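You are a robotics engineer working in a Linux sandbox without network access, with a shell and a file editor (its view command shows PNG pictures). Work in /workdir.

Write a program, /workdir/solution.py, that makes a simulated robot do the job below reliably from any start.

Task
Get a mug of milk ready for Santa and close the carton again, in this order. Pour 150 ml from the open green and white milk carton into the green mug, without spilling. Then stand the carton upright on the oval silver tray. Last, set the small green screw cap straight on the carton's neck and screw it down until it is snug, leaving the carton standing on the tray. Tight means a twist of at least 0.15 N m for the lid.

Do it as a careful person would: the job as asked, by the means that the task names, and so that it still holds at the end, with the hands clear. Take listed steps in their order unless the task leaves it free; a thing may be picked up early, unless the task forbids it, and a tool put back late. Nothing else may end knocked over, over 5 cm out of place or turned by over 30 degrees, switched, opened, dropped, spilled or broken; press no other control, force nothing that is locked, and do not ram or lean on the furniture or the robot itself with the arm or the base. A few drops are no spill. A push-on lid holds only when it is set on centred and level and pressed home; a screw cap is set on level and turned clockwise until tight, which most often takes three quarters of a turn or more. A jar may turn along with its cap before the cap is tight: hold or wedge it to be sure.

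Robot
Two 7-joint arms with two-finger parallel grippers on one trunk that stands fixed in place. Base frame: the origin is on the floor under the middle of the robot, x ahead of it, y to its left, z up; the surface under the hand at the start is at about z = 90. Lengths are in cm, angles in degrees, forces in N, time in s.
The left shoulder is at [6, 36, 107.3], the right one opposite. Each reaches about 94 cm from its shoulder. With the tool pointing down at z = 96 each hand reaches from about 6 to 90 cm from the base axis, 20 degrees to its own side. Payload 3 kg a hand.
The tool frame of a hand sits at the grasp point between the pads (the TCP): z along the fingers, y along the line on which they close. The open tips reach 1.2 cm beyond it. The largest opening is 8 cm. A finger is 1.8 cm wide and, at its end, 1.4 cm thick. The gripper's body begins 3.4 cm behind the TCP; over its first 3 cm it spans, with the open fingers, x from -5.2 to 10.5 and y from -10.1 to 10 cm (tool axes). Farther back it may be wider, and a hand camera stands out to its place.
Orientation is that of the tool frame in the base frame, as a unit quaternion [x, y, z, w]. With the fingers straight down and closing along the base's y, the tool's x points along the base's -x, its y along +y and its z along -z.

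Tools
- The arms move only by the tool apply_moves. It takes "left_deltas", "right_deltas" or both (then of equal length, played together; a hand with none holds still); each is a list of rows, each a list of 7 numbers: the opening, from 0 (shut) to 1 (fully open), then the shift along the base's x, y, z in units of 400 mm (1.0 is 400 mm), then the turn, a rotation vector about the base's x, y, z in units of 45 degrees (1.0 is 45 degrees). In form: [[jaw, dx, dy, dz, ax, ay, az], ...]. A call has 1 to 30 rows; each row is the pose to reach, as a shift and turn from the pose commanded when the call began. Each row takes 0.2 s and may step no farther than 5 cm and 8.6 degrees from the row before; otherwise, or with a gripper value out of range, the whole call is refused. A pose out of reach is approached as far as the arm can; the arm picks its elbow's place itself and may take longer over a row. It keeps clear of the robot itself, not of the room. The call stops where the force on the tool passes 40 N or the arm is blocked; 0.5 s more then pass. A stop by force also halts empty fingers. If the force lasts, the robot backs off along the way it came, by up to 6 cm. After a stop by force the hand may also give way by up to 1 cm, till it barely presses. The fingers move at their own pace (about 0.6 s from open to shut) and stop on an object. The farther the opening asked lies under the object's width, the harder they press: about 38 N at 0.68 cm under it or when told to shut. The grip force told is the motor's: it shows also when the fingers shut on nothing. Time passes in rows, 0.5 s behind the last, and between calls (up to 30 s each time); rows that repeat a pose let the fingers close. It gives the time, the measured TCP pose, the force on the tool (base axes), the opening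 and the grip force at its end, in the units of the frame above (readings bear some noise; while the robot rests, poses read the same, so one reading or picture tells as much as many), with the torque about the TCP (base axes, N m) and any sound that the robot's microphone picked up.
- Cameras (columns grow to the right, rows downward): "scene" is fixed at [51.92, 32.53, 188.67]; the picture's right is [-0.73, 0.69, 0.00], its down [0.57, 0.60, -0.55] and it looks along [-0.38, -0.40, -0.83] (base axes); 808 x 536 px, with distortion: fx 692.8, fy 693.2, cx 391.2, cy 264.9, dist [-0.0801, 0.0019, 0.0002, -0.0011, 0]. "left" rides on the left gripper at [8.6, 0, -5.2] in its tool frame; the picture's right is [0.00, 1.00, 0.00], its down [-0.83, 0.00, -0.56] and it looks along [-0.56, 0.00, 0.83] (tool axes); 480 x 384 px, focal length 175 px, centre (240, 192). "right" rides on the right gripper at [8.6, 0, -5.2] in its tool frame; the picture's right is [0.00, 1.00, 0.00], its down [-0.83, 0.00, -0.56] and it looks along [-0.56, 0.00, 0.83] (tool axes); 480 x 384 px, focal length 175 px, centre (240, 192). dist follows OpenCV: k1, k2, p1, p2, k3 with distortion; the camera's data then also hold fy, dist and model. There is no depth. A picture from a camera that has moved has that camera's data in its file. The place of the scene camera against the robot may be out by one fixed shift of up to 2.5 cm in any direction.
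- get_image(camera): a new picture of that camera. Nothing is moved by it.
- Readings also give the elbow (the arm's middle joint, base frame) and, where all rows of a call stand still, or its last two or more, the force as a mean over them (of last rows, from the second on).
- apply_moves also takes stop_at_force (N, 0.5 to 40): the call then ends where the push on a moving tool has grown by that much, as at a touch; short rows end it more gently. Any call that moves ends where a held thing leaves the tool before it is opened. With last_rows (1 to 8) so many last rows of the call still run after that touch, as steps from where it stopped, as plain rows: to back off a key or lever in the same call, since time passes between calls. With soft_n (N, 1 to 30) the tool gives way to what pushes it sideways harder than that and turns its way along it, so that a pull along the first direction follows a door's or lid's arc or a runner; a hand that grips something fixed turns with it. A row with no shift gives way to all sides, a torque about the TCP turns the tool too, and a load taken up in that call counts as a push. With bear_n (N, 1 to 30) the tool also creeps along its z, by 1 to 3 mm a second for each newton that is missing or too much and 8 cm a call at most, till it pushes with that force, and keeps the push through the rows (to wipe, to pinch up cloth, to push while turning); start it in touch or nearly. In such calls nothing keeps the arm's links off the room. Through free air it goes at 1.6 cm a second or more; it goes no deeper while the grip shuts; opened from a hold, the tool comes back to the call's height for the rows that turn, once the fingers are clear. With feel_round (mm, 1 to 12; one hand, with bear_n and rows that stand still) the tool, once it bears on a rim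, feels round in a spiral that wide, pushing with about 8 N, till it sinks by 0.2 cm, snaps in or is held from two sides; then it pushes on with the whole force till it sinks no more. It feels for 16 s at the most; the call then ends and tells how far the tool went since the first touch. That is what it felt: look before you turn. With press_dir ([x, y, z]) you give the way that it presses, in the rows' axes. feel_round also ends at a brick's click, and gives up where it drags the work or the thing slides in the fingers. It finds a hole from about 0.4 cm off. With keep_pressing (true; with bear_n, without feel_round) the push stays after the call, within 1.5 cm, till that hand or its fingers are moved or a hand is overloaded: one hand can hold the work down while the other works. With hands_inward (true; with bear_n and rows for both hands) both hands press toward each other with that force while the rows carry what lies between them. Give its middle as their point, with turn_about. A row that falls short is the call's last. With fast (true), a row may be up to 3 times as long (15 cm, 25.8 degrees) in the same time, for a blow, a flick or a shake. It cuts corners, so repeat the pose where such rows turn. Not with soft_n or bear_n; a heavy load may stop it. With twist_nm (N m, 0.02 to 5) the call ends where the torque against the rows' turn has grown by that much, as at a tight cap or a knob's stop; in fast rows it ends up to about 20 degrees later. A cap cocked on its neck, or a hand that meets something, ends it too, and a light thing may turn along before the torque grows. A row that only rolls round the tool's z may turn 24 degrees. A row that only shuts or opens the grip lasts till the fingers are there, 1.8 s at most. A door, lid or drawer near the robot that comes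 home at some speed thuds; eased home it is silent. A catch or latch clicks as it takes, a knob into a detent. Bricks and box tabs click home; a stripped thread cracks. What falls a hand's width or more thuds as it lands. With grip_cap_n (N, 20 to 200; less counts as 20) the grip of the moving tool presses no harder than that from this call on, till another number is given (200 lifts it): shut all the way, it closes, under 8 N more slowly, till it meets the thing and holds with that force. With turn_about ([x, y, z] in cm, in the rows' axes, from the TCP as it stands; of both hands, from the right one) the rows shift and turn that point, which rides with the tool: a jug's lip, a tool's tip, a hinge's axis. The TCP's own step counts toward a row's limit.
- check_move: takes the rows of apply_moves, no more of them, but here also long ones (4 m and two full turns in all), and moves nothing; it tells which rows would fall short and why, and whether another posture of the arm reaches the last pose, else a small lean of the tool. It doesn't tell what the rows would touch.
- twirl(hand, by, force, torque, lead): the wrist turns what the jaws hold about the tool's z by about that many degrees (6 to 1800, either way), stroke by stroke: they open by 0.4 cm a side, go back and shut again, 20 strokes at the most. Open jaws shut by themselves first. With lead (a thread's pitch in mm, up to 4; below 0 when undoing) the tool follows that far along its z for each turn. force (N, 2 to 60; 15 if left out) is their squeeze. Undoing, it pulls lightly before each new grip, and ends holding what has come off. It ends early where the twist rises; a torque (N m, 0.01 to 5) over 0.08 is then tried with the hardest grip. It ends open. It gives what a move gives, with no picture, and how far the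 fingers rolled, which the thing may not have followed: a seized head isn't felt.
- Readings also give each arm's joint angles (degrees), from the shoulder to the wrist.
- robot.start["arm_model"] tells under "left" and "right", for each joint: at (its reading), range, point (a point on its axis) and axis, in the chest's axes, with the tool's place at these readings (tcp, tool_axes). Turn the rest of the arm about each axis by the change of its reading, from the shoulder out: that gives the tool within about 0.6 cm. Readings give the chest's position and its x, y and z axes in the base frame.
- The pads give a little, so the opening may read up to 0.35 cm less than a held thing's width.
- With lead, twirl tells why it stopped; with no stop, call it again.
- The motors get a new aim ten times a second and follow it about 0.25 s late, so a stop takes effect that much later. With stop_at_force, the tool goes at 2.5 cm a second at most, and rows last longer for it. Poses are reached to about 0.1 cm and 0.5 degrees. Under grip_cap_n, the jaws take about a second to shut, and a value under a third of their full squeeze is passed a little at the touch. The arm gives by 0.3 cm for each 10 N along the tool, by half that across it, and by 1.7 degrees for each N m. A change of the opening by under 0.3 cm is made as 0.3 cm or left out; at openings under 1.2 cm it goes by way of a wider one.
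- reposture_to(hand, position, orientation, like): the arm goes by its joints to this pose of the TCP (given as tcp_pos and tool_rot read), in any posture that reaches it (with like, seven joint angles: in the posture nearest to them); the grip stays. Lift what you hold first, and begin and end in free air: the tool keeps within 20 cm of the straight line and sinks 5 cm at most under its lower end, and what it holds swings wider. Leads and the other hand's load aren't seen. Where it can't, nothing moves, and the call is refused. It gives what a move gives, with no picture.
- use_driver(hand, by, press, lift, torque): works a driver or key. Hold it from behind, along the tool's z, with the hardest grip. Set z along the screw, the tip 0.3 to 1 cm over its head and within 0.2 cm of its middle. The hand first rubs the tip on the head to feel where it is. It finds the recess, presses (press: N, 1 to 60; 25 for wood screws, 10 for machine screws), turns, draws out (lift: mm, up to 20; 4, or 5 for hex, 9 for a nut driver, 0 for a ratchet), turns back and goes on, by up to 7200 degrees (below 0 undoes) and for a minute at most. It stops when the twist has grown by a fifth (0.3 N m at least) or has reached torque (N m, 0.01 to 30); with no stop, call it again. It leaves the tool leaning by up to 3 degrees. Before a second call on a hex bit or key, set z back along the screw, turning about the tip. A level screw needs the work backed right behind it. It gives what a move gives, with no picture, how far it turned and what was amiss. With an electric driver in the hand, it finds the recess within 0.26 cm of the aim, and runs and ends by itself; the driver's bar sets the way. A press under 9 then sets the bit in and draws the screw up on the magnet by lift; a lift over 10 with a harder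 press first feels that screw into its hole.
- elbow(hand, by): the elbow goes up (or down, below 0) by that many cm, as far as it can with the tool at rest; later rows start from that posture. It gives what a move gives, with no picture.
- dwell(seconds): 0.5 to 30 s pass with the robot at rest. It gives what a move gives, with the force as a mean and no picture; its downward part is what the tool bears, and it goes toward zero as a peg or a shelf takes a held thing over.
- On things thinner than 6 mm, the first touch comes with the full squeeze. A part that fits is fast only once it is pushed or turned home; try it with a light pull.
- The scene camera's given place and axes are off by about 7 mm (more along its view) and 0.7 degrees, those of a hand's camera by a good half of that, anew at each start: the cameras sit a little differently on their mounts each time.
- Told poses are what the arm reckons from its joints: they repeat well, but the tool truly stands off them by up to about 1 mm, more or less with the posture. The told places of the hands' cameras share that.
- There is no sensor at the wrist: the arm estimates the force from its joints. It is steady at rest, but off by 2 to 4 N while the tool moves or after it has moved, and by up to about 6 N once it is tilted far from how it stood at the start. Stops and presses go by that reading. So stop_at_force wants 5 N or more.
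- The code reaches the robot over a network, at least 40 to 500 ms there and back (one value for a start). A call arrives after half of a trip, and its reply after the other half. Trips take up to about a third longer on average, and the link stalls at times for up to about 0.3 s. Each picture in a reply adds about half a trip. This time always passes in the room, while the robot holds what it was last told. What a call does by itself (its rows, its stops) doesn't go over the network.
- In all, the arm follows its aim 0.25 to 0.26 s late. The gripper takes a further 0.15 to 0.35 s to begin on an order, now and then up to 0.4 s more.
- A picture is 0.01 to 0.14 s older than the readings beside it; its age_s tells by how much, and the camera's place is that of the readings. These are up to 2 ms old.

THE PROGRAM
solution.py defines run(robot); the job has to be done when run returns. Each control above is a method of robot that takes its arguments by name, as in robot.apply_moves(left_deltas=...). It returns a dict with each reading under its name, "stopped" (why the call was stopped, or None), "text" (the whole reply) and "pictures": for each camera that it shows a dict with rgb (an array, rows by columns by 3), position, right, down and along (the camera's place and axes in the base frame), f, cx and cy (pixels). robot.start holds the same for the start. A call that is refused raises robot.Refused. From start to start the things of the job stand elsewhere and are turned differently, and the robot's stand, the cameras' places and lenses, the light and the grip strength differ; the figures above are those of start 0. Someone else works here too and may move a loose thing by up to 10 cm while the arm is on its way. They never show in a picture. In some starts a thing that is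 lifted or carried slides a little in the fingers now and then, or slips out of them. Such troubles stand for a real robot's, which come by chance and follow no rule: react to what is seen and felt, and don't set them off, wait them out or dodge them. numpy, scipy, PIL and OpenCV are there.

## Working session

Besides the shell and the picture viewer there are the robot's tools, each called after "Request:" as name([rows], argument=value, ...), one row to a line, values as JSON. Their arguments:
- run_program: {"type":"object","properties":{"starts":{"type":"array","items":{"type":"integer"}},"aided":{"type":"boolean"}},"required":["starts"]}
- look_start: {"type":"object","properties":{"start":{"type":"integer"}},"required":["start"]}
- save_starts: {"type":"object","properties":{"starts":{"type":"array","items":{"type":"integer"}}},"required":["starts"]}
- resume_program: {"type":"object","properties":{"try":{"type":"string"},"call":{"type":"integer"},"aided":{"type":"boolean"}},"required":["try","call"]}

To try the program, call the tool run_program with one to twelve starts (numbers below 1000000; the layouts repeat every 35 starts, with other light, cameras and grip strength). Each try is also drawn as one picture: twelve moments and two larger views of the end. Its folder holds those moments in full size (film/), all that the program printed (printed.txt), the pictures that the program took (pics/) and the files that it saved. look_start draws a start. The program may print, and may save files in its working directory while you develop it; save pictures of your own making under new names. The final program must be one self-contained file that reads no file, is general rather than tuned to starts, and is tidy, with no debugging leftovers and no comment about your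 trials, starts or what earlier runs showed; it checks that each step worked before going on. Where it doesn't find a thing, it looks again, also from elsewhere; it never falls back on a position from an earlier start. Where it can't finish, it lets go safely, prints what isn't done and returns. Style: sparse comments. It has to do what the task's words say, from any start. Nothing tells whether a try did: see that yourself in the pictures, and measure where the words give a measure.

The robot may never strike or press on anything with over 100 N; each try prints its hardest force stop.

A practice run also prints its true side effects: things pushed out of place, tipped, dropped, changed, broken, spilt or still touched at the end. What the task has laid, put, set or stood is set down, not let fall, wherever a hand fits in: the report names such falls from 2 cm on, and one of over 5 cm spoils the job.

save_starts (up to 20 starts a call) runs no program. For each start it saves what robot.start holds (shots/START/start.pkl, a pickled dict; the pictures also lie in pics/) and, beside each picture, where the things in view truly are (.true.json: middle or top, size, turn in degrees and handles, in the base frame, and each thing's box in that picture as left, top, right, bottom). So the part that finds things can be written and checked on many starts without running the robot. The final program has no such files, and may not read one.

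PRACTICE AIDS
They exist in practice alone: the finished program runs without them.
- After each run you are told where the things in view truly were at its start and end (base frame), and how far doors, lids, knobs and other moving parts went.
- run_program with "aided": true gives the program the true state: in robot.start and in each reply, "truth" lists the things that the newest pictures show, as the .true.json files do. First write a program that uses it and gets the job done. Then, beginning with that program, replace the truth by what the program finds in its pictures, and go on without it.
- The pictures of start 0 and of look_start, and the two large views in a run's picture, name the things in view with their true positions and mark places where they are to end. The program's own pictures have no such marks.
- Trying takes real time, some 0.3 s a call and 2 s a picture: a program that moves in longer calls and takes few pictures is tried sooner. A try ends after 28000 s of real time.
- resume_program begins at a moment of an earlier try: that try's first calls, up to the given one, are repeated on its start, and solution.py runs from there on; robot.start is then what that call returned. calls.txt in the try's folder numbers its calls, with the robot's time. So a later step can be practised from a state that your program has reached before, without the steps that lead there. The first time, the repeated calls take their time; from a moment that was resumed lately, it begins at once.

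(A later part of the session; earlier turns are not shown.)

View /workdir/v/a.png

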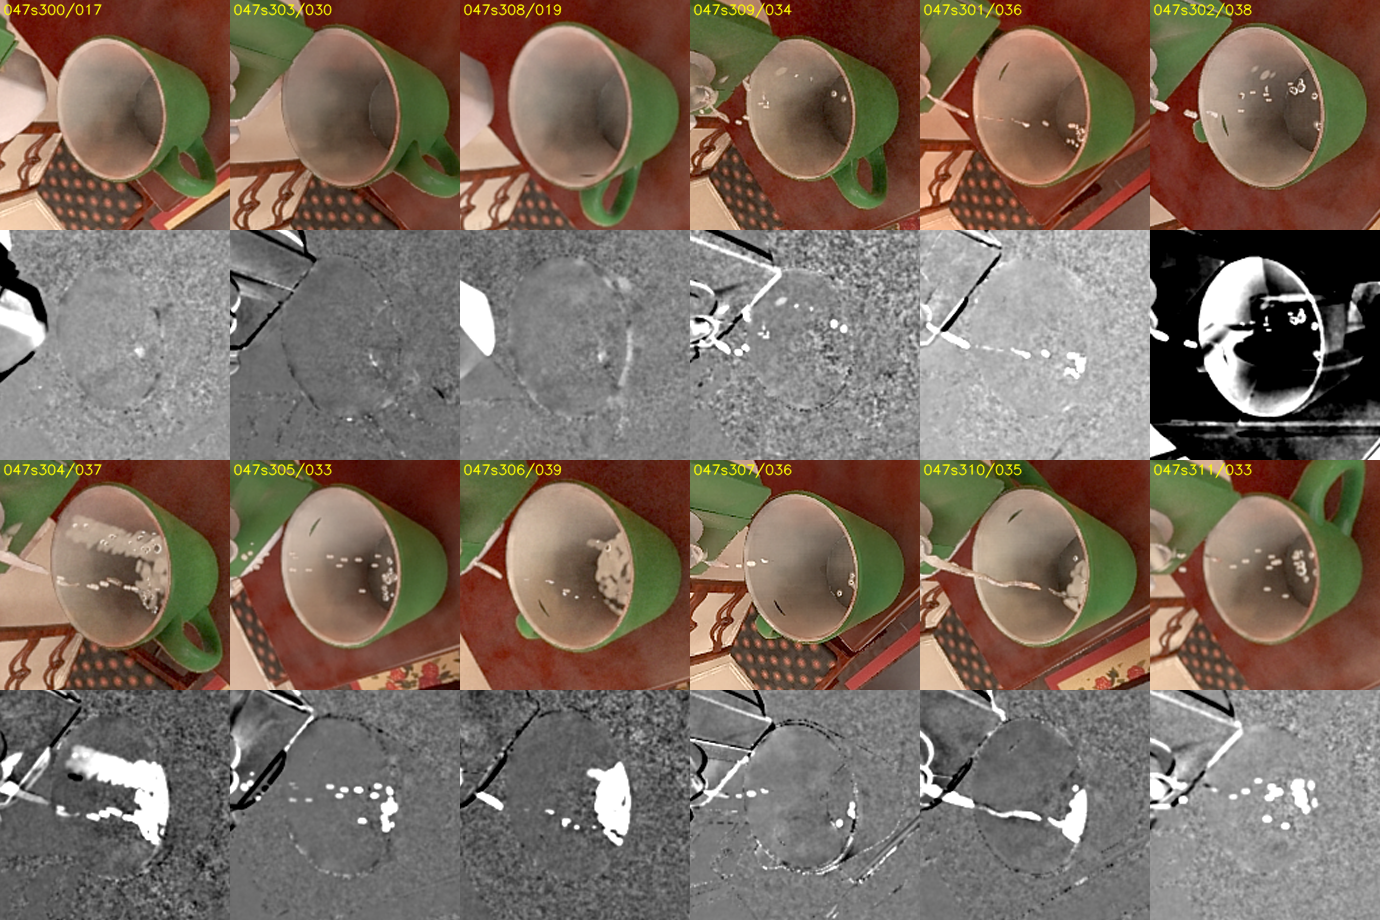

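```bash
cd /workdir; wc -l src/*.py; cat build.sh; cat src/p4_job.py
```

```text
   47 src/base0.py
   83 src/c1.py
   20 src/e1.py
   40 src/e2.py
   21 src/e3.py
   34 src/e4.py
   20 src/e5.py
   41 src/e6.py
   10 src/e7.py
   15 src/e8.py
   18 src/e9.py
   93 src/p0_geo.py
  242 src/p1_view.py
  267 src/p2_things.py
   97 src/p3_hand.py
  652 src/p4_job.py
   10 src/x1.py
   17 src/x2.py
    3 src/x_nopour.py
   70 src/z_dev.py
 1800 total
#!/bin/bash
# build.sh dev [extra files] | final
cd /workdir
if [ "$1" = final ]; then cat src/p[0-9]_*.py | grep -v '#dev$' > solution.py; else shift; cat src/p[0-9]_*.py src/z_dev.py "$@" > solution.py; fi
python3 -m py_compile solution.py


# ---------------------------------------------------------------- the job

WANTED, WET_EDGE = 150.0, 5.0
TWIST = 0.3
LEFT_SHOULDER = np.array([6.0, 36.0, 0.0])
CARRY_HEIGHT = TABLE + 13
POUR_DEPTH, HOLD_DEPTH, GRIP_INSET = 7.8, 8.4, 0.6
FIRST_TILT, LAST_TILT, LIP_SHORT = 45.0, 118.0, 1.5
TRAY_OFFSET, HOLD_SIDE = 2.0, -100.0
CAP_HEADING, PICK_HEADING, CAP_LEAN, CAP_CLEARANCE = 170.0, 210.0, 14.0, 7.0
SEATED, SCREWED_DOWN = -0.3, -0.6

TABLE_LOOKOUTS = [(31, 2, 145), (31, 14, 143), (31, -8, 143), (38, 4, 140)]
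TRAY_LOOKOUTS = [(33, -35, 146), (38, -44, 146), (31, -26, 146)]
CAP_LOOKOUTS = [(31, -20, 138), (31, -8, 138), (38, -36, 140), (24, -40, 140)]
MUG_LOOKOUTS = [(-6, -14, 136), (-10, -6, 142), (0, -20, 140)]
LEFT_REST = np.array([42.0, 3.0, 120.0]), pointing_level(-110)
RIGHT_REST = np.array([38.0, -28.0, 135.0]), pointing_down(240)

# Spheres that fill a hand, in the tool frame: x, y, z, radius.
HAND_BULK = np.array([(x, y, -5.0, 1.7) for x in (-3.5, 0) for y in (-8.4, -4, 0, 4, 8.4)]
                     + [(0, y, z, 1.1) for y, z in ((-2.9, 0), (2.9, 0), (-3.6, -2), (3.6, -2))]
                     + [(8.4, 0, -5.4, 2.3), (4.5, 0, -6.5, 2.3)] + [(0, 0, z, 5.0) for z in (-12, -18, -24)])


def side_near(carton, wanted):
    return wanted + wrap(bearing(carton.axes[:, 0]) - wanted, 90)


def pour_pose(mug, side, tilt, mouth):
    """The left hand's pose for a tilt of the carton, given its mouth in the tool frame."""
    ahead, onward = heading(side), heading(side - 90)
    axes = frame(ahead, UP * cos(tilt) + onward * sin(tilt))
    lowest = np.interp(tilt, (FIRST_TILT, 65), (CARRY_HEIGHT, MUG_RIM - 2))
    height = max(lowest + CARTON_HEIGHT * cos(tilt) + 2.55 * sin(tilt), MUG_RIM + 4.5)
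    lip = mug * FLAT - (LIP_SHORT + 0.15 * max(0, 60 - tilt)) * onward - 0.6 * ahead + height * UP
    return lip - LIP * (onward * cos(tilt) - UP * sin(tilt)) - axes @ mouth, axes


def watch_poses(mug, side):
    """A pose on the way to the watch over the mug, and the watch itself."""
    gaze, across = heading(side + 150), heading(side + 60)
    axes = frame(gaze * sin(25) - UP * cos(25) + 0.25 * across, across)
    place = mug - 8.5 * gaze + 11 * UP - axes @ CAMERA_PLACE
    return (place - 8 * gaze + 15 * UP, axes), (place, axes)


def cap_grasp(turn):
    """The right hand's offset from the foot of the lying cap, and its axes."""
    return 1.48 * UP + 0.1 * heading(turn), pointing_down(turn) @ rotation([0, CAP_LEAN, 0])


def trend(times, values):
    """The last value and the slope of a line through the samples that one stray sample does not upset."""
    t, v = np.array(times), np.array(values)
    a, b = np.triu_indices(len(t), 1)
    slope = np.median((v[b] - v[a]) / (t[b] - t[a]))
    return np.median(v + slope * (t[-1] - t)), slope


class Job:
    def __init__(self, robot):
        self.robot, self.readings = robot, dict(robot.start)
        self.left, self.right = (Hand(robot, self.readings, name) for name in ("left", "right"))
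        self.carton = self.mug = self.handle = self.tray = self.cap = None
        self.held = self.held_cap = self.cap_turn = None
        self.side = self.watch = None
        self.tilt = self.poured = 0.0
        self.gauge = Gauge()
        self.floor = TABLE

    # ---- finding things

    def find_tray(self):
        for eye in TRAY_LOOKOUTS:
            self.right.move(*looking_down(eye))
            view = self.right.look()
            self.tray = fit_tray(view, view.origin, 20)
            if self.tray:
                return
        raise Trouble("the tray was not found")

    def survey(self):
        self.left.rise_to(135)
        for eye in TABLE_LOOKOUTS:
            self.left.move(*looking_down(eye))
            view = self.left.look()
            self.carton, mug = find_carton(view), fit_mug(view, view.origin, 30)
            if mug is not None:
                self.left.move(*looking_down(mug * FLAT + 131 * UP))
                view = self.left.look()
                if self.see_mug(view, mug):
                    self.handle = find_handle(view, self.mug)
            if self.carton and self.mug is not None:
                return
        raise Trouble("the mug was not found" if self.carton else "the carton was not found")

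    def see_mug(self, view, guess):
        mug = fit_mug(view, guess, 13)
        self.mug = self.mug if mug is None else mug
        return mug is not None

    def see_carton(self, view):
        fit = standing_carton(view, self.carton.place, bearing(self.carton.axes[:, 0]))
        self.carton = fit or self.carton
        return fit is not None

    def expect_carton(self):
        if not self.see_carton(self.left.look()):
            raise Lost("the carton is not where it was")

    def see_held_carton(self):
        """Update where the carton sits in the left hand."""
        place, axes = self.left.place, self.left.axes
        if self.left.opening < CARTON_WIDTH - 1:
            raise Dropped("the carton slipped out of the hand")
        mouth, attitude = self.held
        fit = held_carton(self.left.look(), place + axes @ mouth, axes @ attitude, axes)
        if fit:
            self.held = (fit.place - place) @ axes, axes.T @ fit.axes
        if not fit or norm(self.held[0] - mouth) > .3: log('SLID' if fit else 'HELD UNSEEN', self.held[0], self.held[1][:, 2], self.tilt)  #dev

    # ---- handling the carton

    def grip_carton(self):
        self.left.grip(0)
        if abs(self.left.opening - CARTON_WIDTH) > 0.6:
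            self.left.grip(8)
            raise Lost("the fingers missed the carton")
        place, axes = self.left.place, self.left.axes
        self.held = (self.carton.place - place) @ axes, axes.T @ self.carton.axes

    def carton_foot(self, place, axes):
        mouth, attitude = self.held
        return place + axes @ (mouth - CARTON_HEIGHT * attitude[:, 2])

    def carton_gap(self):
        return self.carton_foot(self.left.place, self.left.axes)[2] - self.floor

    def raise_carton(self):
        self.left.rise_to(self.left.place[2] + CARRY_HEIGHT - self.floor - self.carton_gap(), step=2)
        self.see_held_carton()

    def has_slid(self, by):
        return self.held[0][0] < POUR_DEPTH - by

    def carry_carton(self, spot, side):
        axes = pointing_level(side)
        self.left.move(spot * FLAT + CARRY_HEIGHT * UP - self.carton_foot(0, axes), axes, step=2.5, swing=4)
        self.see_held_carton()

    def lower_carton(self):
        """Lower the upright carton until it stands. Returns how far over the expected floor that is."""
        if self.carton_gap() > 3.0 and self.left.touch_down(self.carton_gap() - 2.5, 0.5, 15):
            return self.carton_gap()
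        for _ in range(3):
            if self.left.touch_down(max(self.carton_gap(), 0) + 0.8, 0.25, 8):
                return self.carton_gap()
        raise Trouble("the carton found nothing to stand on")

    def release_carton(self):
        top = self.carton_foot(self.left.place, self.left.axes) * FLAT + (self.floor + CARTON_HEIGHT) * UP
        self.carton = Fit(top, rotation(bearing((self.left.axes @ self.held[1])[:, 0]) * UP), 0, 0)
        self.held = None
        self.left.grip(8)

    def draw_back(self):
        """Draw the open left hand away from the carton."""
        way = self.left.axes[:, 2]
        self.left.move(self.left.place - max(7.5 - (self.carton.place - self.left.place) @ way, 0) * way, step=1.5)

    def leave_carton(self):
        self.release_carton()
        self.draw_back()
        self.left.move(*LEFT_REST)

    def close_in(self, side, depth, stages):
        """Bring the level hand round the carton, by stages of (back, up) from its top, and grip it."""
        for back, up in stages:
            side = side_near(self.carton, side)
            self.left.move(self.carton.place - back * heading(side) + up * UP, pointing_level(side))
            self.expect_carton()
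        side, top = side_near(self.carton, side), self.carton.place
        self.left.move(top - 6.5 * heading(side) - depth * UP, pointing_level(side))
        view = self.left.look()
        if neck_from_side(view, top) is None and not standing_carton(view, top, side, 0.3):
            raise Lost("the carton is not where it was")
        self.left.move(top - GRIP_INSET * heading(side) - depth * UP, step=1.5)
        self.grip_carton()

    def can_take_from(self, side):
        top, way = self.carton.place, heading(side)
        stages = [top - back * way + up * UP for back, up in ((12, 12), (12, 4), (9, -8), (0, -8))]
        return (side < bearing(top - LEFT_SHOULDER) - 22
                and self.left.reaches([(place, pointing_level(side)) for place in stages]))

    def turn_carton(self, wanted):
        """Turn the carton on its spot so that a side faces the arm."""
        side = wanted
        for up in (14, 4):
            side = side_near(self.carton, side)
            self.left.move(self.carton.place + up * UP, pointing_down(side - 90))
            self.expect_carton()
        self.left.move(self.carton.place - 2.9 * UP, pointing_down(side_near(self.carton, side) - 90), step=1.5)
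        self.grip_carton()
        self.left.move(self.left.place + 0.6 * UP)
        self.left.move(axes=pointing_down(wanted - 90), swing=4)
        self.lower_carton()
        self.release_carton()
        self.left.move(self.left.place + 14 * UP)
        self.expect_carton()

    def take_carton(self):
        side = side_near(self.carton, -95)
        if not self.can_take_from(side):
            side = np.clip(bearing(self.carton.place - LEFT_SHOULDER) - 55, -130, -100)
            self.turn_carton(side)
        self.left.move(self.carton.place - 10 * heading(side) + 14 * UP, pointing_level(side))
        self.close_in(side, POUR_DEPTH, [(10, 7), (7, -2)])
        for _ in range(6):
            self.left.move(self.left.place + 3 * UP, step=1)
            self.see_held_carton()
            if not self.has_slid(0.8):
                self.raise_carton()
                if not self.has_slid(1.5):
                    return
            self.lower_carton()
            self.release_carton()
            self.left.move(self.left.place * FLAT + (self.carton.place[2] - POUR_DEPTH) * UP, step=1)
            self.grip_carton()
        raise Trouble("the carton keeps sliding in the fingers")

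    def fetch_carton(self):
        self.right.rise_to(137)
        self.find_tray()
        for _ in range(5):
            self.survey()
            try:
                self.take_carton()
                return
            except (Lost, Dropped):
                self.held = None
                self.left.grip(8)
                self.draw_back()
        raise Trouble("the carton could not be picked up")

    # ---- pouring

    def bring_to_mug(self):
        """Hold the carton beside the mug, from a side that both arms reach and that is clear of the handle."""
        easiest = np.clip(-90 - self.mug[1], -115, -88)
        for shift in sorted(range(-36, 37, 3), key=abs):
            side = easiest + shift
            if self.handle is not None and abs(wrap(self.handle - side - 132)) < 27:
                continue
            poses = [pour_pose(self.mug, side, tilt, self.held[0]) for tilt in (0, 40, 70, 90, 105)]
            if not self.left.reaches(poses):
                continue
            self.left.move(*poses[0], step=2.5, swing=4)
            self.see_held_carton()
            self.side = side
            self.tilt_to(FIRST_TILT)
            if self.right.reaches([RIGHT_REST, *watch_poses(self.mug, side)]):
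                log('side', side, shift, self.mug, self.handle)  #dev
                return
            log('right cannot', side)  #dev
            self.tilt_to(0)
        raise Trouble("the mug is out of reach")

    def tilt_to(self, tilt, swing=3.0):
        count = row_count(0, tilt - self.tilt, 1, swing)
        tilts = self.tilt + (tilt - self.tilt) * (eased(count) if count > 3 else np.arange(1, count + 1) / count)
        poses = [pour_pose(self.mug, self.side, t, self.held[0]) for t in tilts]
        self.tilt = tilt
        self.left.follow(self.left.line_to(*poses[0], 3.5, 7, False) + poses[1:])

    def take_up_watch(self):
        self.right.move(*RIGHT_REST)
        mug, self.watch = self.mug, watch_poses(self.mug, self.side)
        for pose in self.watch:
            self.right.move(*pose)
            view = self.right.look()
            if not self.see_mug(view, mug) or norm(self.mug - mug) > 1.2:
                self.mug = mug
                raise Lost("the mug is not where it was")
        self.gauge.aim(view, self.mug)

    def leave_mug(self):
        if self.tilt > FIRST_TILT:
            self.tilt_to(FIRST_TILT)
        if self.watch:
            near, self.watch = self.watch[0], None
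            self.right.move(*near)
            self.right.move(*RIGHT_REST)
        if self.tilt > 0:
            self.tilt_to(0)

    def find_mug_again(self):
        for eye in MUG_LOOKOUTS:
            pose = looking_down(self.mug * FLAT + eye)
            if self.right.reaches([pose]):
                self.right.move(*pose)
                if self.see_mug(self.right.look(), self.mug):
                    self.right.move(*RIGHT_REST)
                    return
        raise Trouble("the mug was not found again")

    def look_into_mug(self):
        view = self.right.look()
        if not self.gauge.in_place(view):
            raise Lost("the mug is not where it was")
        return view

    def let_out(self, volume):
        """Tilt on by as much as lets that many more ml over the lip."""
        if self.tilt >= LAST_TILT:
            raise Trouble("the carton is empty")
        self.tilt_to(np.clip(tilt_keeping(kept_at(self.tilt) - volume), self.tilt - 4, self.tilt + 5), swing=1.5)

    def await_milk(self):
        """Tilt in steps until milk falls into the mug."""
        view = self.look_into_mug()
        before = self.gauge.volume(view)
        while True:
            last, tilt = view, self.tilt
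            if before == 0:
                self.gauge.take_as_empty(view)
            self.let_out(20 if before else 35)
            view = self.look_into_mug()
            splashed, volume = self.gauge.splashed(last, view), self.gauge.volume(view)
            log('wait', self.tilt, self.gauge.q2, volume, self.gauge.q, self.gauge.q3)  #dev
            if splashed or volume > before + 4:
                return
            if self.tilt > 70 and self.tilt // 5 != tilt // 5:
                self.see_held_carton()

    def run_milk(self):
        """Keep the milk running, ever more slowly, until it is about to reach the mark."""
        times, volumes, least_kept = [], [], kept_at(self.tilt) - WANTED - 90
        while kept_at(self.tilt) > least_kept:
            times.append(self.readings["time"])
            volumes.append(self.gauge.volume(self.look_into_mug()))
            period, volume, rate = 1.0, volumes[-1], 2.0
            if len(times) > 2:
                period = times[-1] - times[-2]
                recent = max(4, int(4.5 / period) + 1)
                volume, rate = trend(times[-recent:], volumes[-recent:])
            log('flow', self.tilt, volumes[-1], volume, rate, self.gauge.q, self.gauge.q3)  #dev
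            if volume + max(rate, 0) * (0.3 + period) >= WANTED + WET_EDGE:
                return
            wanted_rate = np.clip((WANTED - volume) / 6, 2.5, 6)
            self.let_out((2 * wanted_rate - max(rate, 0)) * period)
        raise Trouble("the level in the mug does not rise as it should")

    def stop_milk(self):
        self.tilt_to(max(min(tilt_keeping(kept_at(self.tilt) + 110), self.tilt - 3), FIRST_TILT), swing=4)

    def fill_mug(self):
        for _ in range(4):
            try:
                self.await_milk()
                self.run_milk()
            finally:
                self.stop_milk()
            self.left.note(self.robot.dwell(seconds=3))
            self.poured = self.gauge.volume(self.look_into_mug())
            log('rest', self.tilt, self.poured, self.gauge.q)  #dev
            if self.poured > WANTED - 7:
                return

    def pour(self):
        for _ in range(5):
            self.bring_to_mug()
            if self.has_slid(3):
                self.leave_mug()
                self.put_carton_back()
                self.fetch_carton()
                continue
            try:
                self.take_up_watch()
                self.fill_mug()
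            except Lost:
                self.leave_mug()
                self.find_mug_again()
                continue
            self.leave_mug()
            print(f"The mug holds about {self.poured:.0f} ml.")
            return
        raise Trouble("the mug does not stay in its place")

    # ---- the tray

    def tray_spot(self):
        """A little off the tray's middle, on the robot's side, where the hands have room."""
        middle, length = self.tray
        return (middle + TRAY_OFFSET * heading(90 + wrap(length - 90, 180))) * FLAT

    def tray_share(self, points):
        """How far out on the tray the points are: 0 in its middle, 1 on its rim."""
        middle, length = self.tray
        return np.linalg.norm((points - middle) @ rotation(length * UP) * FLAT / TRAY_HALVES, axis=-1)

    def see_tray(self, view):
        """Update the tray's place, and tell whether it has stayed where it was."""
        tray, before = fit_tray(view, self.tray[0], 12), self.tray[0]
        log('tray', tray and tray[0] - before, fit_tray.q)  #dev
        self.tray = tray or self.tray
        return tray is not None and norm(tray[0] - before) < 1.5

    def stand_on_tray(self):
        for _ in range(4):
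            self.find_tray()
            self.carry_carton(self.tray_spot() - 18 * heading(HOLD_SIDE), HOLD_SIDE)
            if self.see_tray(self.right.look()):
                self.carry_carton(self.tray_spot(), HOLD_SIDE)
                self.floor = TRAY_FLOOR
                gap = self.lower_carton()
                log('stood', gap)  #dev
                if abs(gap) < 0.6:
                    self.leave_carton()
                    return
                self.floor = TABLE
                self.raise_carton()
            self.carry_carton(self.tray_spot() - 28 * heading(HOLD_SIDE), HOLD_SIDE)
        raise Trouble("the carton did not come to stand on the tray")

    # ---- the cap

    def find_cap(self):
        for eye in CAP_LOOKOUTS:
            self.right.move(*looking_down(eye))
            view = self.right.look()
            self.see_tray(view)
            for floor in (TABLE, TRAY_FLOOR):
                cap = lying_cap(view, view.origin * FLAT + floor * UP, 25)
                if cap is not None and (self.tray_share(cap) < 1) == (floor > TABLE):
                    self.cap = cap
                    return
        raise Trouble("the cap was not found")

    def room_for(self, turn):
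        """The least gap between the hand at the cap and the carton, the mug and the tray's rim."""
        offset, axes = cap_grasp(turn)
        points, radii = self.cap + offset + HAND_BULK[:, :3] @ axes.T, HAND_BULK[:, 3]
        rim = self.tray[0] + (arc(0.95, 0.3) * TRAY_HALVES) @ rotation(self.tray[1] * UP).T
        posts = [(self.carton.place, 4.5), (self.mug, 6.0)] + [(point, 0.6) for point in rim]
        return min(np.min(np.linalg.norm((points - top) * FLAT, axis=1) - radii - radius, initial=9.0,
                          where=points[:, 2] - radii < top[2]) for top, radius in posts)

    def hover_over_cap(self, up, reach):
        offset, axes = cap_grasp(self.cap_turn)
        self.right.move(self.cap + offset + up * UP, axes)
        cap = lying_cap(self.right.look(), self.cap, reach)
        if cap is None:
            raise Lost("the cap is not where it was")
        self.cap = cap

    def pick_cap(self, turn):
        """Pick the cap up with the hand at that heading, and tell whether the way down was free."""
        self.cap_turn = turn
        offset, axes = cap_grasp(turn)
        self.hover_over_cap(32, 3)
        if not self.right.reaches([(self.cap + offset + up * UP, axes) for up in (20, 10, 0)]):
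            return False
        self.hover_over_cap(12, 2)
        self.right.grip(4.2)
        if self.right.touch_down(8.5, 0.5, 9):
            return False
        self.hover_over_cap(3.5, 1)
        self.right.move(self.cap + offset + 3.2 * UP)
        if self.right.touch_down(3.2, 0.5, 9):
            return False
        self.right.grip(0, grip_cap_n=20)
        self.held_cap = (self.cap - self.right.place) @ self.right.axes
        self.expect_cap()
        return True

    def fetch_cap(self):
        self.find_cap()
        log('cap', self.cap, [round(float(self.room_for(t)), 1) for t in range(165, 271, 15)])  #dev
        for turn in sorted(range(135, 361, 15), key=lambda turn: abs(turn - PICK_HEADING - 1)):
            if self.room_for(turn) > 1.0:
                if self.pick_cap(turn):
                    return
                log('blocked', turn)  #dev
                self.right.rise_to(self.cap[2] + 34)
        raise Trouble("the hand finds no room to pick up the cap")

    def cap_foot(self):
        return self.right.place + self.right.axes @ self.held_cap

    def expect_cap(self):
        if abs(self.right.opening - 2 * CAP_RADIUS) > 0.45:
            raise Dropped("the cap is not in the fingers")

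    def move_cap(self, foot, axes=None, **pace):
        axes = self.right.axes if axes is None else axes
        self.right.move(foot - axes @ self.held_cap, axes, **pace)
        self.expect_cap()

    def bring_cap(self):
        above = self.carton.place + CAP_CLEARANCE * UP
        self.move_cap(self.cap * FLAT + above[2] * UP)
        self.move_cap(above, cap_grasp(CAP_HEADING)[1])

    def find_carton_again(self):
        self.move_cap(self.carton.place + 18 * UP)
        view = self.right.look()
        for floor in (TRAY_FLOOR, TABLE):
            fit = find_carton(view, floor)
            if fit and (self.tray_share(fit.place) < 1) == (floor > TABLE):
                self.carton, self.floor = fit, floor
                break
        self.move_cap(self.carton.place + CAP_CLEARANCE * UP)

    def steady_carton(self):
        for _ in range(4):
            if not self.see_carton(self.right.look()):
                self.find_carton_again()
            try:
                self.close_in(HOLD_SIDE, HOLD_DEPTH, [(16, 0), (9, -2)])
                return
            except Lost:
                self.draw_back()
                self.left.move(*LEFT_REST)
        raise Trouble("the carton could not be held on the tray")

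    def line_up_cap(self, top):
        """Centre the cap just over the neck, as both cameras see it. Tells whether it was seen."""
        for _ in range(6):
            side_view, high_view = self.left.look(), self.right.look()
            seen = cap_from_side(side_view, top, self.cap_foot())
            if seen is None:
                return False
            sideways, gap, roll = seen
            across = cap_from_above(high_view, top, self.cap_foot() * FLAT + (top[2] + gap) * UP)
            ways = np.array([sight_axes(view, top)[:2, 1] for view in (side_view, high_view)])
            offset = np.r_[np.linalg.solve(ways, [sideways, across or 0]), gap]
            log('line', sideways, across, gap, roll, cap_from_side.q)  #dev
            self.held_cap = (top + offset - self.right.place) @ self.right.axes
            roll *= gap > 0.25 and abs(roll) > 2
            if norm(offset[:2]) < 0.06 and gap < 0.5 and not roll:
                break
            level = rotation(-roll * sight_axes(side_view, top)[:, 0])
            self.move_cap(top + 0.3 * UP, level @ self.right.axes, step=0.5)
        return True

    def seat_cap(self):
        for attempt in range(5):
            if attempt % 2 == 0:
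                self.move_cap(self.carton.place + 2.5 * UP, step=2)
                top = neck_from_side(self.left.look(), self.carton.place)
                log('neck', neck_from_side.q)  #dev
                if top is not None:
                    self.carton = self.carton._replace(place=top)
            self.move_cap(self.carton.place + 0.85 * UP, step=0.7)
            if self.line_up_cap(self.carton.place):
                self.right.touch_down(1.2, 0.1, 6)
                log('height', (self.cap_foot()[2] - self.carton.place[2], 0))  #dev
                if self.cap_foot()[2] - self.carton.place[2] < SEATED:
                    return
        raise Trouble("the cap would not go onto the neck")

    def cap_is_down(self):
        seen = cap_on_neck(self.left.look(), self.carton.place)
        log('height', seen, cap_on_neck.q)  #dev
        return seen is not None and seen[0] < SCREWED_DOWN and abs(seen[1]) <= 4

    def tighten_cap(self):
        grasp = self.cap_foot() * FLAT + (self.carton.place[2] + 0.95) * UP
        self.held_cap = None
        self.right.grip(4.0)
        self.right.move(grasp, pointing_down(bearing(self.right.axes[:, 0])), step=0.5, swing=4)
        self.right.grip(4.0, grip_cap_n=200)
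        for _ in range(4):
            reply = self.robot.twirl(hand="right", by=300, force=15, torque=TWIST, lead=3)
            stopped = self.right.note(reply)
            log('twirl', stopped, reply['fingers rolled'], self.right.place - self.carton.place, reply['right_contact_force'], reply['right_torque'])  #dev
            self.right.grip(4.5)
            self.right.move(self.right.place * FLAT + (grasp[2] + 3) * UP, step=1)
            if self.cap_is_down() and stopped and "torque asked for" in stopped:
                self.right.rise_to(grasp[2] + 14)
                return
            self.right.move(grasp - 0.15 * UP, step=1)
        raise Trouble("the cap did not get tight")

    def close_carton(self):
        for _ in range(5):
            try:
                self.fetch_cap()
                self.bring_cap()
                self.steady_carton()
                self.seat_cap()
                break
            except (Lost, Dropped):
                self.held_cap = None
                self.right.grip(8)
                self.right.rise_to(self.carton.place[2] + 12)
                if self.held:
                    self.leave_carton()
        else:
            raise Trouble("the cap could not be brought to the neck")
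        self.tighten_cap()
        if self.floor > TABLE and self.tray_share(self.carton.place) < 0.55:
            self.leave_carton()
        else:
            self.right.move(*RIGHT_REST)
            self.raise_carton()
            self.stand_on_tray()

    # ---- giving up

    def put_carton_back(self):
        if self.held:
            if self.carton_gap() > 4:
                self.carry_carton(self.carton.place, HOLD_SIDE)
            self.lower_carton()
            self.leave_carton()

    def put_cap_back(self):
        if self.held_cap is not None:
            self.move_cap(self.cap * FLAT + self.cap_foot()[2] * UP, cap_grasp(self.cap_turn)[1])
            self.move_cap(self.cap + 2 * UP)
            self.right.touch_down(2.5, 0.25, 6)
        self.right.grip(4.2)
        self.right.rise_to(128)

    def clear_neck(self):
        self.right.rise_to(128)

    def let_go(self):
        for step in (self.leave_mug, self.clear_neck, self.put_carton_back, self.put_cap_back):
            try:
                step()
            except (Trouble, self.robot.Refused) as trouble:
                print(f"While letting go: {trouble}.")


def run(robot):
    job = Job(robot)
    steps = [("pick up the carton", job.fetch_carton), ("pour the milk", job.pour),
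             ("stand the carton on the tray", job.stand_on_tray), ("screw the cap on", job.close_carton)]
    for done, (_, step) in enumerate(steps):
        try:
            step()
        except (Trouble, robot.Refused) as trouble:
            print(f"Stopped: {trouble}. Not done: {', '.join(name for name, _ in steps[done:])}.")
            job.let_go()
            return
    print("Done.")
```

```bash
cd /workdir; cat src/p2_things.py
```

```text
# ---------------------------------------------------------------- the carton

TABLE = 90.0

# The carton's frame lies in the middle of the neck's mouth: z up, x through a side with a flap.
CARTON_HEIGHT = 23.23
CARTON_WIDTH = 6.7
ROOF = -1.15
FLANGE, FLANGE_RADIUS = -1.01, 1.65
NECK_RADIUS, LIP = 1.05, 0.9


def neck_edges(eye):
    near = bearing(eye)
    edges = [(arc(FLANGE_RADIUS, FLANGE, near - 100, near + 100, 20), FLANGE * UP, -GREEN)]
    if eye[2] < 1.5 * norm(eye[:2]):
        edges += flanks(eye, NECK_RADIUS, -0.55, -0.08, 5)
        rim = near + (180 if eye[2] > 0 else 0)
        edges.append((arc(NECK_RADIUS, 0, rim - 65, rim + 65, 10), -0.5 * UP, ANY))
    return edges


def carton_edges(eye):
    """The edges of the carton's upper end that the eye sees."""
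    edges = neck_edges(eye)
    for quarter in range(4):
        R, flap = rotation([0, 0, 90 * quarter]), quarter % 2 == 0
        half = 3.47 if flap else 3.3
        if (eye @ R)[0] < half + 0.1 * norm(eye):
            lines = [segment([half, 1.6 * s, ROOF], [half, 3.1 * s, ROOF], 5) for s in (-1, 1)]
            inside = np.array([0, 0, ROOF - 0.3 * (eye[2] < 0.5 * norm(eye))])
        elif flap:
            lines = [segment([3.56, 2.85 * s, -1.4], [3.56, 0.28 * s, -4.0], 10) for s in (-1, 1)]
            inside = np.array([half, 0, ROOF])
        else:
            lines = [segment([half, -2.8, -1.76], [half, 2.8, -1.76], 16)]
            inside = np.array([half, 0, ROOF])
        edges += placed([(line, inside, GREEN) for line in lines], np.zeros(3), R)
    return edges


def fit_carton(view, *search):
    fit = fit_thing(view, view.green, carton_edges, *search)
    fit_carton.q = fit.contrast, fit.support  #dev
    return fit if fit.contrast > 0.2 and fit.support > 0.35 and fit.contrast + fit.support > 0.75 else None


def standing_carton(view, top, side, reach=1.5, turns=(0, 90)):
    """The pose of the upright carton near a guess of its top and of a side's heading, or None."""
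    return fit_carton(view, top, [rotation((side + a) * UP) for a in turns], np.eye(3), (reach, reach, 0),
                      (0.5, 0.5, 0.07, 0.05, 0.05, 4))


def find_carton(view, floor=TABLE):
    middle = view.origin * FLAT + (floor + CARTON_HEIGHT) * UP
    shifts = grid((25, 35, 0), 0.5)
    rings = [view.mean(view.green, middle + arc(radius, ROOF, n=12), shifts) for radius in (1.0, 2.7, 5.6)]
    for _, shift in best(rings[1] - (rings[0] + rings[2]) / 2, shifts, 3):
        found = standing_carton(view, middle + shift, 0, 0.8, range(0, 180, 6))
        if found:
            return found
    return None


def held_carton(view, top, carton, tool):
    """The pose of the carton in the fingers, which may have slid from the pose given; or None."""
    attitudes = [rotation(swing * tool[:, 1]) @ carton for swing in (-3, 0, 3)]
    for slide in (0, 4, 6):
        fit = fit_carton(view, top - slide * tool[:, 0], attitudes, tool, (3.6, 0, 0.8), (0.4, 0.1, 0.3, 0.3, 1.5, 0.3))
        if fit:
            return fit
    return None


# ---------------------------------------------------------------- the mug, the tray and the cap

MUG_RIM, MUG_RADIUS = TABLE + 9.5, 3.85
TRAY_FLOOR, TRAY_RIM, TRAY_HALVES = TABLE + 1.93, TABLE + 3.2, np.array([16.25, 10.6, 1.0])
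CAP_RADIUS, CAP_HEIGHT = 1.35, 1.15


def green_spokes(view, mug, radii):
    spokes = mug + heading(np.arange(0, 360, 3))[:, None] * radii[:, None] - 2 * UP
    return (sample(view.green, view.project(spokes)) * view.shows(spokes)).mean(1)


def rim_of(mug, radius=MUG_RADIUS):
    return [(mug + arc(radius, 0, n=60), mug, LIGHT)]


def fit_mug(view, guess, reach):
    """The middle of the mug's rim within reach of a guess, or None."""
    guess = guess * FLAT + MUG_RIM * UP
    scale = view.scale_at(guess)
    shifts = grid((reach, reach, 0), max(0.12, 1.5 / scale))
    fits = []
    for score, shift in best(contrast(view, view.pale, rim_of(guess), shifts, (1.5, 3)), shifts, 3 if reach > 3 else 1):
        x, support, shown = fit_edges([view], lambda x, _: rim_of(x[:3], x[3]), [*(guess + shift), MUG_RADIUS],
                                      (0.5, 0.5, 0.02, 0.4 / scale), (3, 2, 1.5))
        outside = green_spokes(view, x[:3], np.linspace(4.5, 6.0, 4)).max()
        fit_mug.q = score, support, shown, outside  #dev
        if support > 0.6 and shown > 0.5 and outside > 0.3:
            fits.append((score + support, x[:3]))
    return max(fits, key=lambda f: f[0])[1] if fits else None


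def find_handle(view, mug):
    """The heading of the mug's handle as seen from above, or None."""
    green = green_spokes(view, mug, np.linspace(4.8, 7.0, 8))
    score = sum(np.roll(green, k) for k in (-1, 0, 1)) / 3 - np.maximum(np.roll(green, 8), np.roll(green, -8)) / 2
    find_handle.q = score.max()  #dev
    return 3.0 * score.argmax() if score.max() > 0.3 else None


def oval(x):
    middle = np.array([x[0], x[1], TRAY_RIM])
    return [(middle + (arc(1, 0, n=72) * TRAY_HALVES) @ rotation([0, 0, x[2]]).T, middle, LIGHT)]


def fit_tray(view, guess, reach):
    """The middle of the tray within reach of a guess and the heading of its length, or None."""
    shifts = grid((reach, reach, 0), 0.7)
    tried = [(*best(contrast(view, view.pale, oval([*guess[:2], turn]), shifts, (3,)), shifts)[0], turn)
             for turn in range(0, 180, 10)]
    score, shift, turn = max(tried, key=lambda t: t[0])
    x, support, shown = fit_edges([view], lambda x, _: oval(x), [*(guess + shift)[:2], turn], (1, 1, 6), (4, 3, 3))
    fit_tray.q = score, support, shown  #dev
    return (np.array([x[0], x[1], TRAY_RIM]), x[2]) if score > 0.28 and support > 0.3 and shown > 0.6 else None


def cap_outline(eye):
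    """The cap as seen from above. Its frame lies in the middle of its lower rim."""
    near = bearing(eye)
    return [(arc(1.2, CAP_HEIGHT - 0.05, near + 100, near + 260, 14), CAP_HEIGHT * UP, GREEN),
            (arc(CAP_RADIUS, 0.05, near - 80, near + 80, 14), np.zeros(3), GREEN)]


def cap_skirt(eye):
    """The lower part of the cap as seen from its side."""
    rim = bearing(eye) + (0 if eye[2] > 0 else 180)
    return ([(arc(CAP_RADIUS - 0.06, 0, rim - 70, rim + 70, 20), 0.5 * UP, DARK)]
            + flanks(eye, CAP_RADIUS, 0.08, 0.16, 3, DARK) + flanks(eye, CAP_RADIUS - 0.03, 0.3, 0.55, 5, DARK))


def lying_cap(view, guess, reach):
    """The foot of the cap that lies at the height of the guess and within reach of it, or None."""
    shifts = grid((reach, reach, 0), max(0.1, 1.2 / view.scale_at(guess)))
    rings = [view.mean(view.green, guess + arc(radius, CAP_HEIGHT / 2, n=12), shifts) for radius in (0.7, 2.3)]
    fits = [fit_thing(view, view.green, cap_outline, guess + shift, [np.eye(3)], np.eye(3), (0.6, 0.6, 0), [0.5] * 2 + [0.02] * 4)
            for score, shift in best(rings[0] - rings[1], shifts, 4) if score > 0.6]
    fit = max(fits, key=lambda f: f.contrast + f.support, default=None)
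    lying_cap.q = (fit.contrast, fit.support, len(fits), sorted([f.contrast + f.support for f in fits] + [0])[-2]) if fit else None  #dev
    return fit.place if fit and fit.contrast > 0.7 and fit.support > 0.55 else None


def sight_axes(view, point):
    """Axes with x along the level line of sight to the point and z up."""
    return rotation(bearing(point - view.origin) * UP)


def neck_from_side(view, top):
    """The middle of the bare neck's mouth, seen from close by at about its height; or None."""
    eye, axes = view.origin - top, sight_axes(view, top)
    near = bearing(eye)
    edges = flanks(eye, NECK_RADIUS, -0.85, -0.08, 12) + [
        (arc(NECK_RADIUS, 0, near + 110, near + 250, 14), -0.5 * UP, ANY),
        (arc(FLANGE_RADIUS, FLANGE, near - 80, near + 80, 10), FLANGE * UP, ANY)]
    shifts = (grid((0.16, 0.5, 0.28), 0.04) * [3, 1, 1]) @ axes.T
    guess = top + best(sharpness(view, placed(edges, top, np.eye(3)), shifts), shifts)[0][1]
    x, support, _ = fit_edges([view], lambda x, _: placed(edges, x, np.eye(3)), guess, [0.2] * 3, (3, 2, 1.5))
    neck_from_side.q = support, *((x - top) @ axes)  #dev
    return x if support > 0.55 else None


def cap_from_side(view, top, foot):
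    """The cap's offset from the neck's mouth, sideways and up, and its roll, in the view's axes; or None."""
    axes = sight_axes(view, top)
    cap = fit_thing(view, view.red, cap_skirt, foot, [np.eye(3)], axes, (0, 0.6, 0.7), (0.2, 0.3, 0.3, 4, 1, 0.01))
    cap_from_side.q = cap.contrast, cap.support  #dev
    cap_from_side.fit = cap  #dev
    if cap.contrast < 0.4 or cap.support < 0.5:
        return None
    return *((cap.place - top) @ axes)[1:], turn_of(cap.axes) @ axes[:, 0]


def cap_on_neck(view, top):
    """The height of the cap's lower rim over the neck's mouth and its roll, seen from close by; or None."""
    near, along = bearing(view.origin - top), sight_axes(view, top)[:, 0]
    rim = [(arc(CAP_RADIUS - 0.04, 0, near - 55, near + 55, 30), 0.5 * UP, DARK)]
    shifts, ungreen = grid((0, 0, 0.7), 0.02) - 0.3 * UP, np.log(view.image + 12) @ np.float32([0.5, -0.8, 0.5])
    tried = []
    for roll in range(-12, 13):
        score = contrast(view, ungreen, placed(rim, top, rotation(roll * along)), shifts, (1.5, 3))
        tried.append((*best(score, shifts)[0], roll))
    score, shift, roll = max(tried, key=lambda t: t[0])
    cap_on_neck.q = score  #dev
    return (shift[2], roll) if score > 0.15 else None


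def cap_from_above(view, top, foot):
    """The cap's sideways offset from the neck, in the view's axes; or None."""
    axes, spread = sight_axes(view, top), (0.4, 0.3, 0.1, 0.01, 0.01, 0.01)
    neck = fit_thing(view, view.green, lambda eye: neck_edges(eye)[:1], top, [np.eye(3)], axes, (0.6, 0.6, 0), spread)
    cap = fit_thing(view, view.green, lambda eye: cap_outline(eye)[1:], foot, [np.eye(3)], axes, (0.6, 0.2, 0), spread)
    cap_from_above.q = neck.contrast, neck.support, cap.contrast, cap.support  #dev
    cap_from_above.fits = cap, neck  #dev
    if min(neck.support, cap.support) < 0.5:
        return None
    return (cap.place - neck.place) @ sight_axes(view, neck.place)[:, 1]


# ---------------------------------------------------------------- the milk

MUG_FLOOR, MUG_BORE = TABLE + 0.75, 3.45
TILTS = np.arange(30, 140, 0.1)


def kept_at(tilt):
    """The ml that the carton keeps when it leans by the tilt."""
    back = np.linspace(-ROOF, CARTON_HEIGHT, 200)
    wet = CARTON_WIDTH / 2 - LIP + back * (cos(tilt) / sin(tilt))[..., None]
    return CARTON_WIDTH * np.ptp(back) * np.clip(wet, 0, CARTON_WIDTH).mean(-1)


def tilt_keeping(volume):
    return float(np.interp(-volume, -kept_at(TILTS), TILTS))


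class Gauge:
    """Reads the ml in the mug off its far wall, against how that wall looked when the mug was empty."""

    HEIGHTS = np.arange(MUG_FLOOR - 1.0, MUG_RIM - 1.5, 0.05)

    def __init__(self):
        self.mug = self.wall = self.empty = None

    def aim(self, view, mug):
        ring = mug * FLAT + MUG_BORE * heading(bearing(mug - view.origin) + np.arange(-50, 51, 2))
        self.mug, self.wall = mug, ring + self.HEIGHTS[:, None, None] * UP
        if self.empty is None:
            self.take_as_empty(view)

    def take_as_empty(self, view):
        self.empty = self.shade(view)

    def shade(self, view):
        return np.log(view.colours(self.wall).mean(2) + 10)

    def in_place(self, view):
        self.q3 = contrast(view, view.pale, rim_of(self.mug), np.zeros((1, 3)), (1.5, 3))[0]  #dev
        return contrast(view, view.pale, rim_of(self.mug), np.zeros((1, 3)), (1.5, 3))[0] > 0.3

    def splashed(self, before, view):
        gain = (self.shade(view) - self.shade(before))[self.HEIGHTS < MUG_FLOOR + 5]
        self.q2 = np.sort((gain - np.median(gain)).ravel())[-10]  #dev
        return np.sum(gain - np.median(gain) > 0.25) >= 10

    def volume(self, view):
        gain = np.quantile(self.shade(view) - self.empty, 0.35, axis=1)
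        weights = np.r_[np.linspace(0.3, 1, 10), 0, -np.linspace(1, 0.3, 10)]
        step = np.correlate(gain, weights / weights[:10].sum())
        self.q = step.max()  #dev
        if step.max() < 0.1:
            return 0.0
        return max(self.HEIGHTS[10 + step.argmax()] - MUG_FLOOR, 0) * np.pi * MUG_BORE ** 2
```

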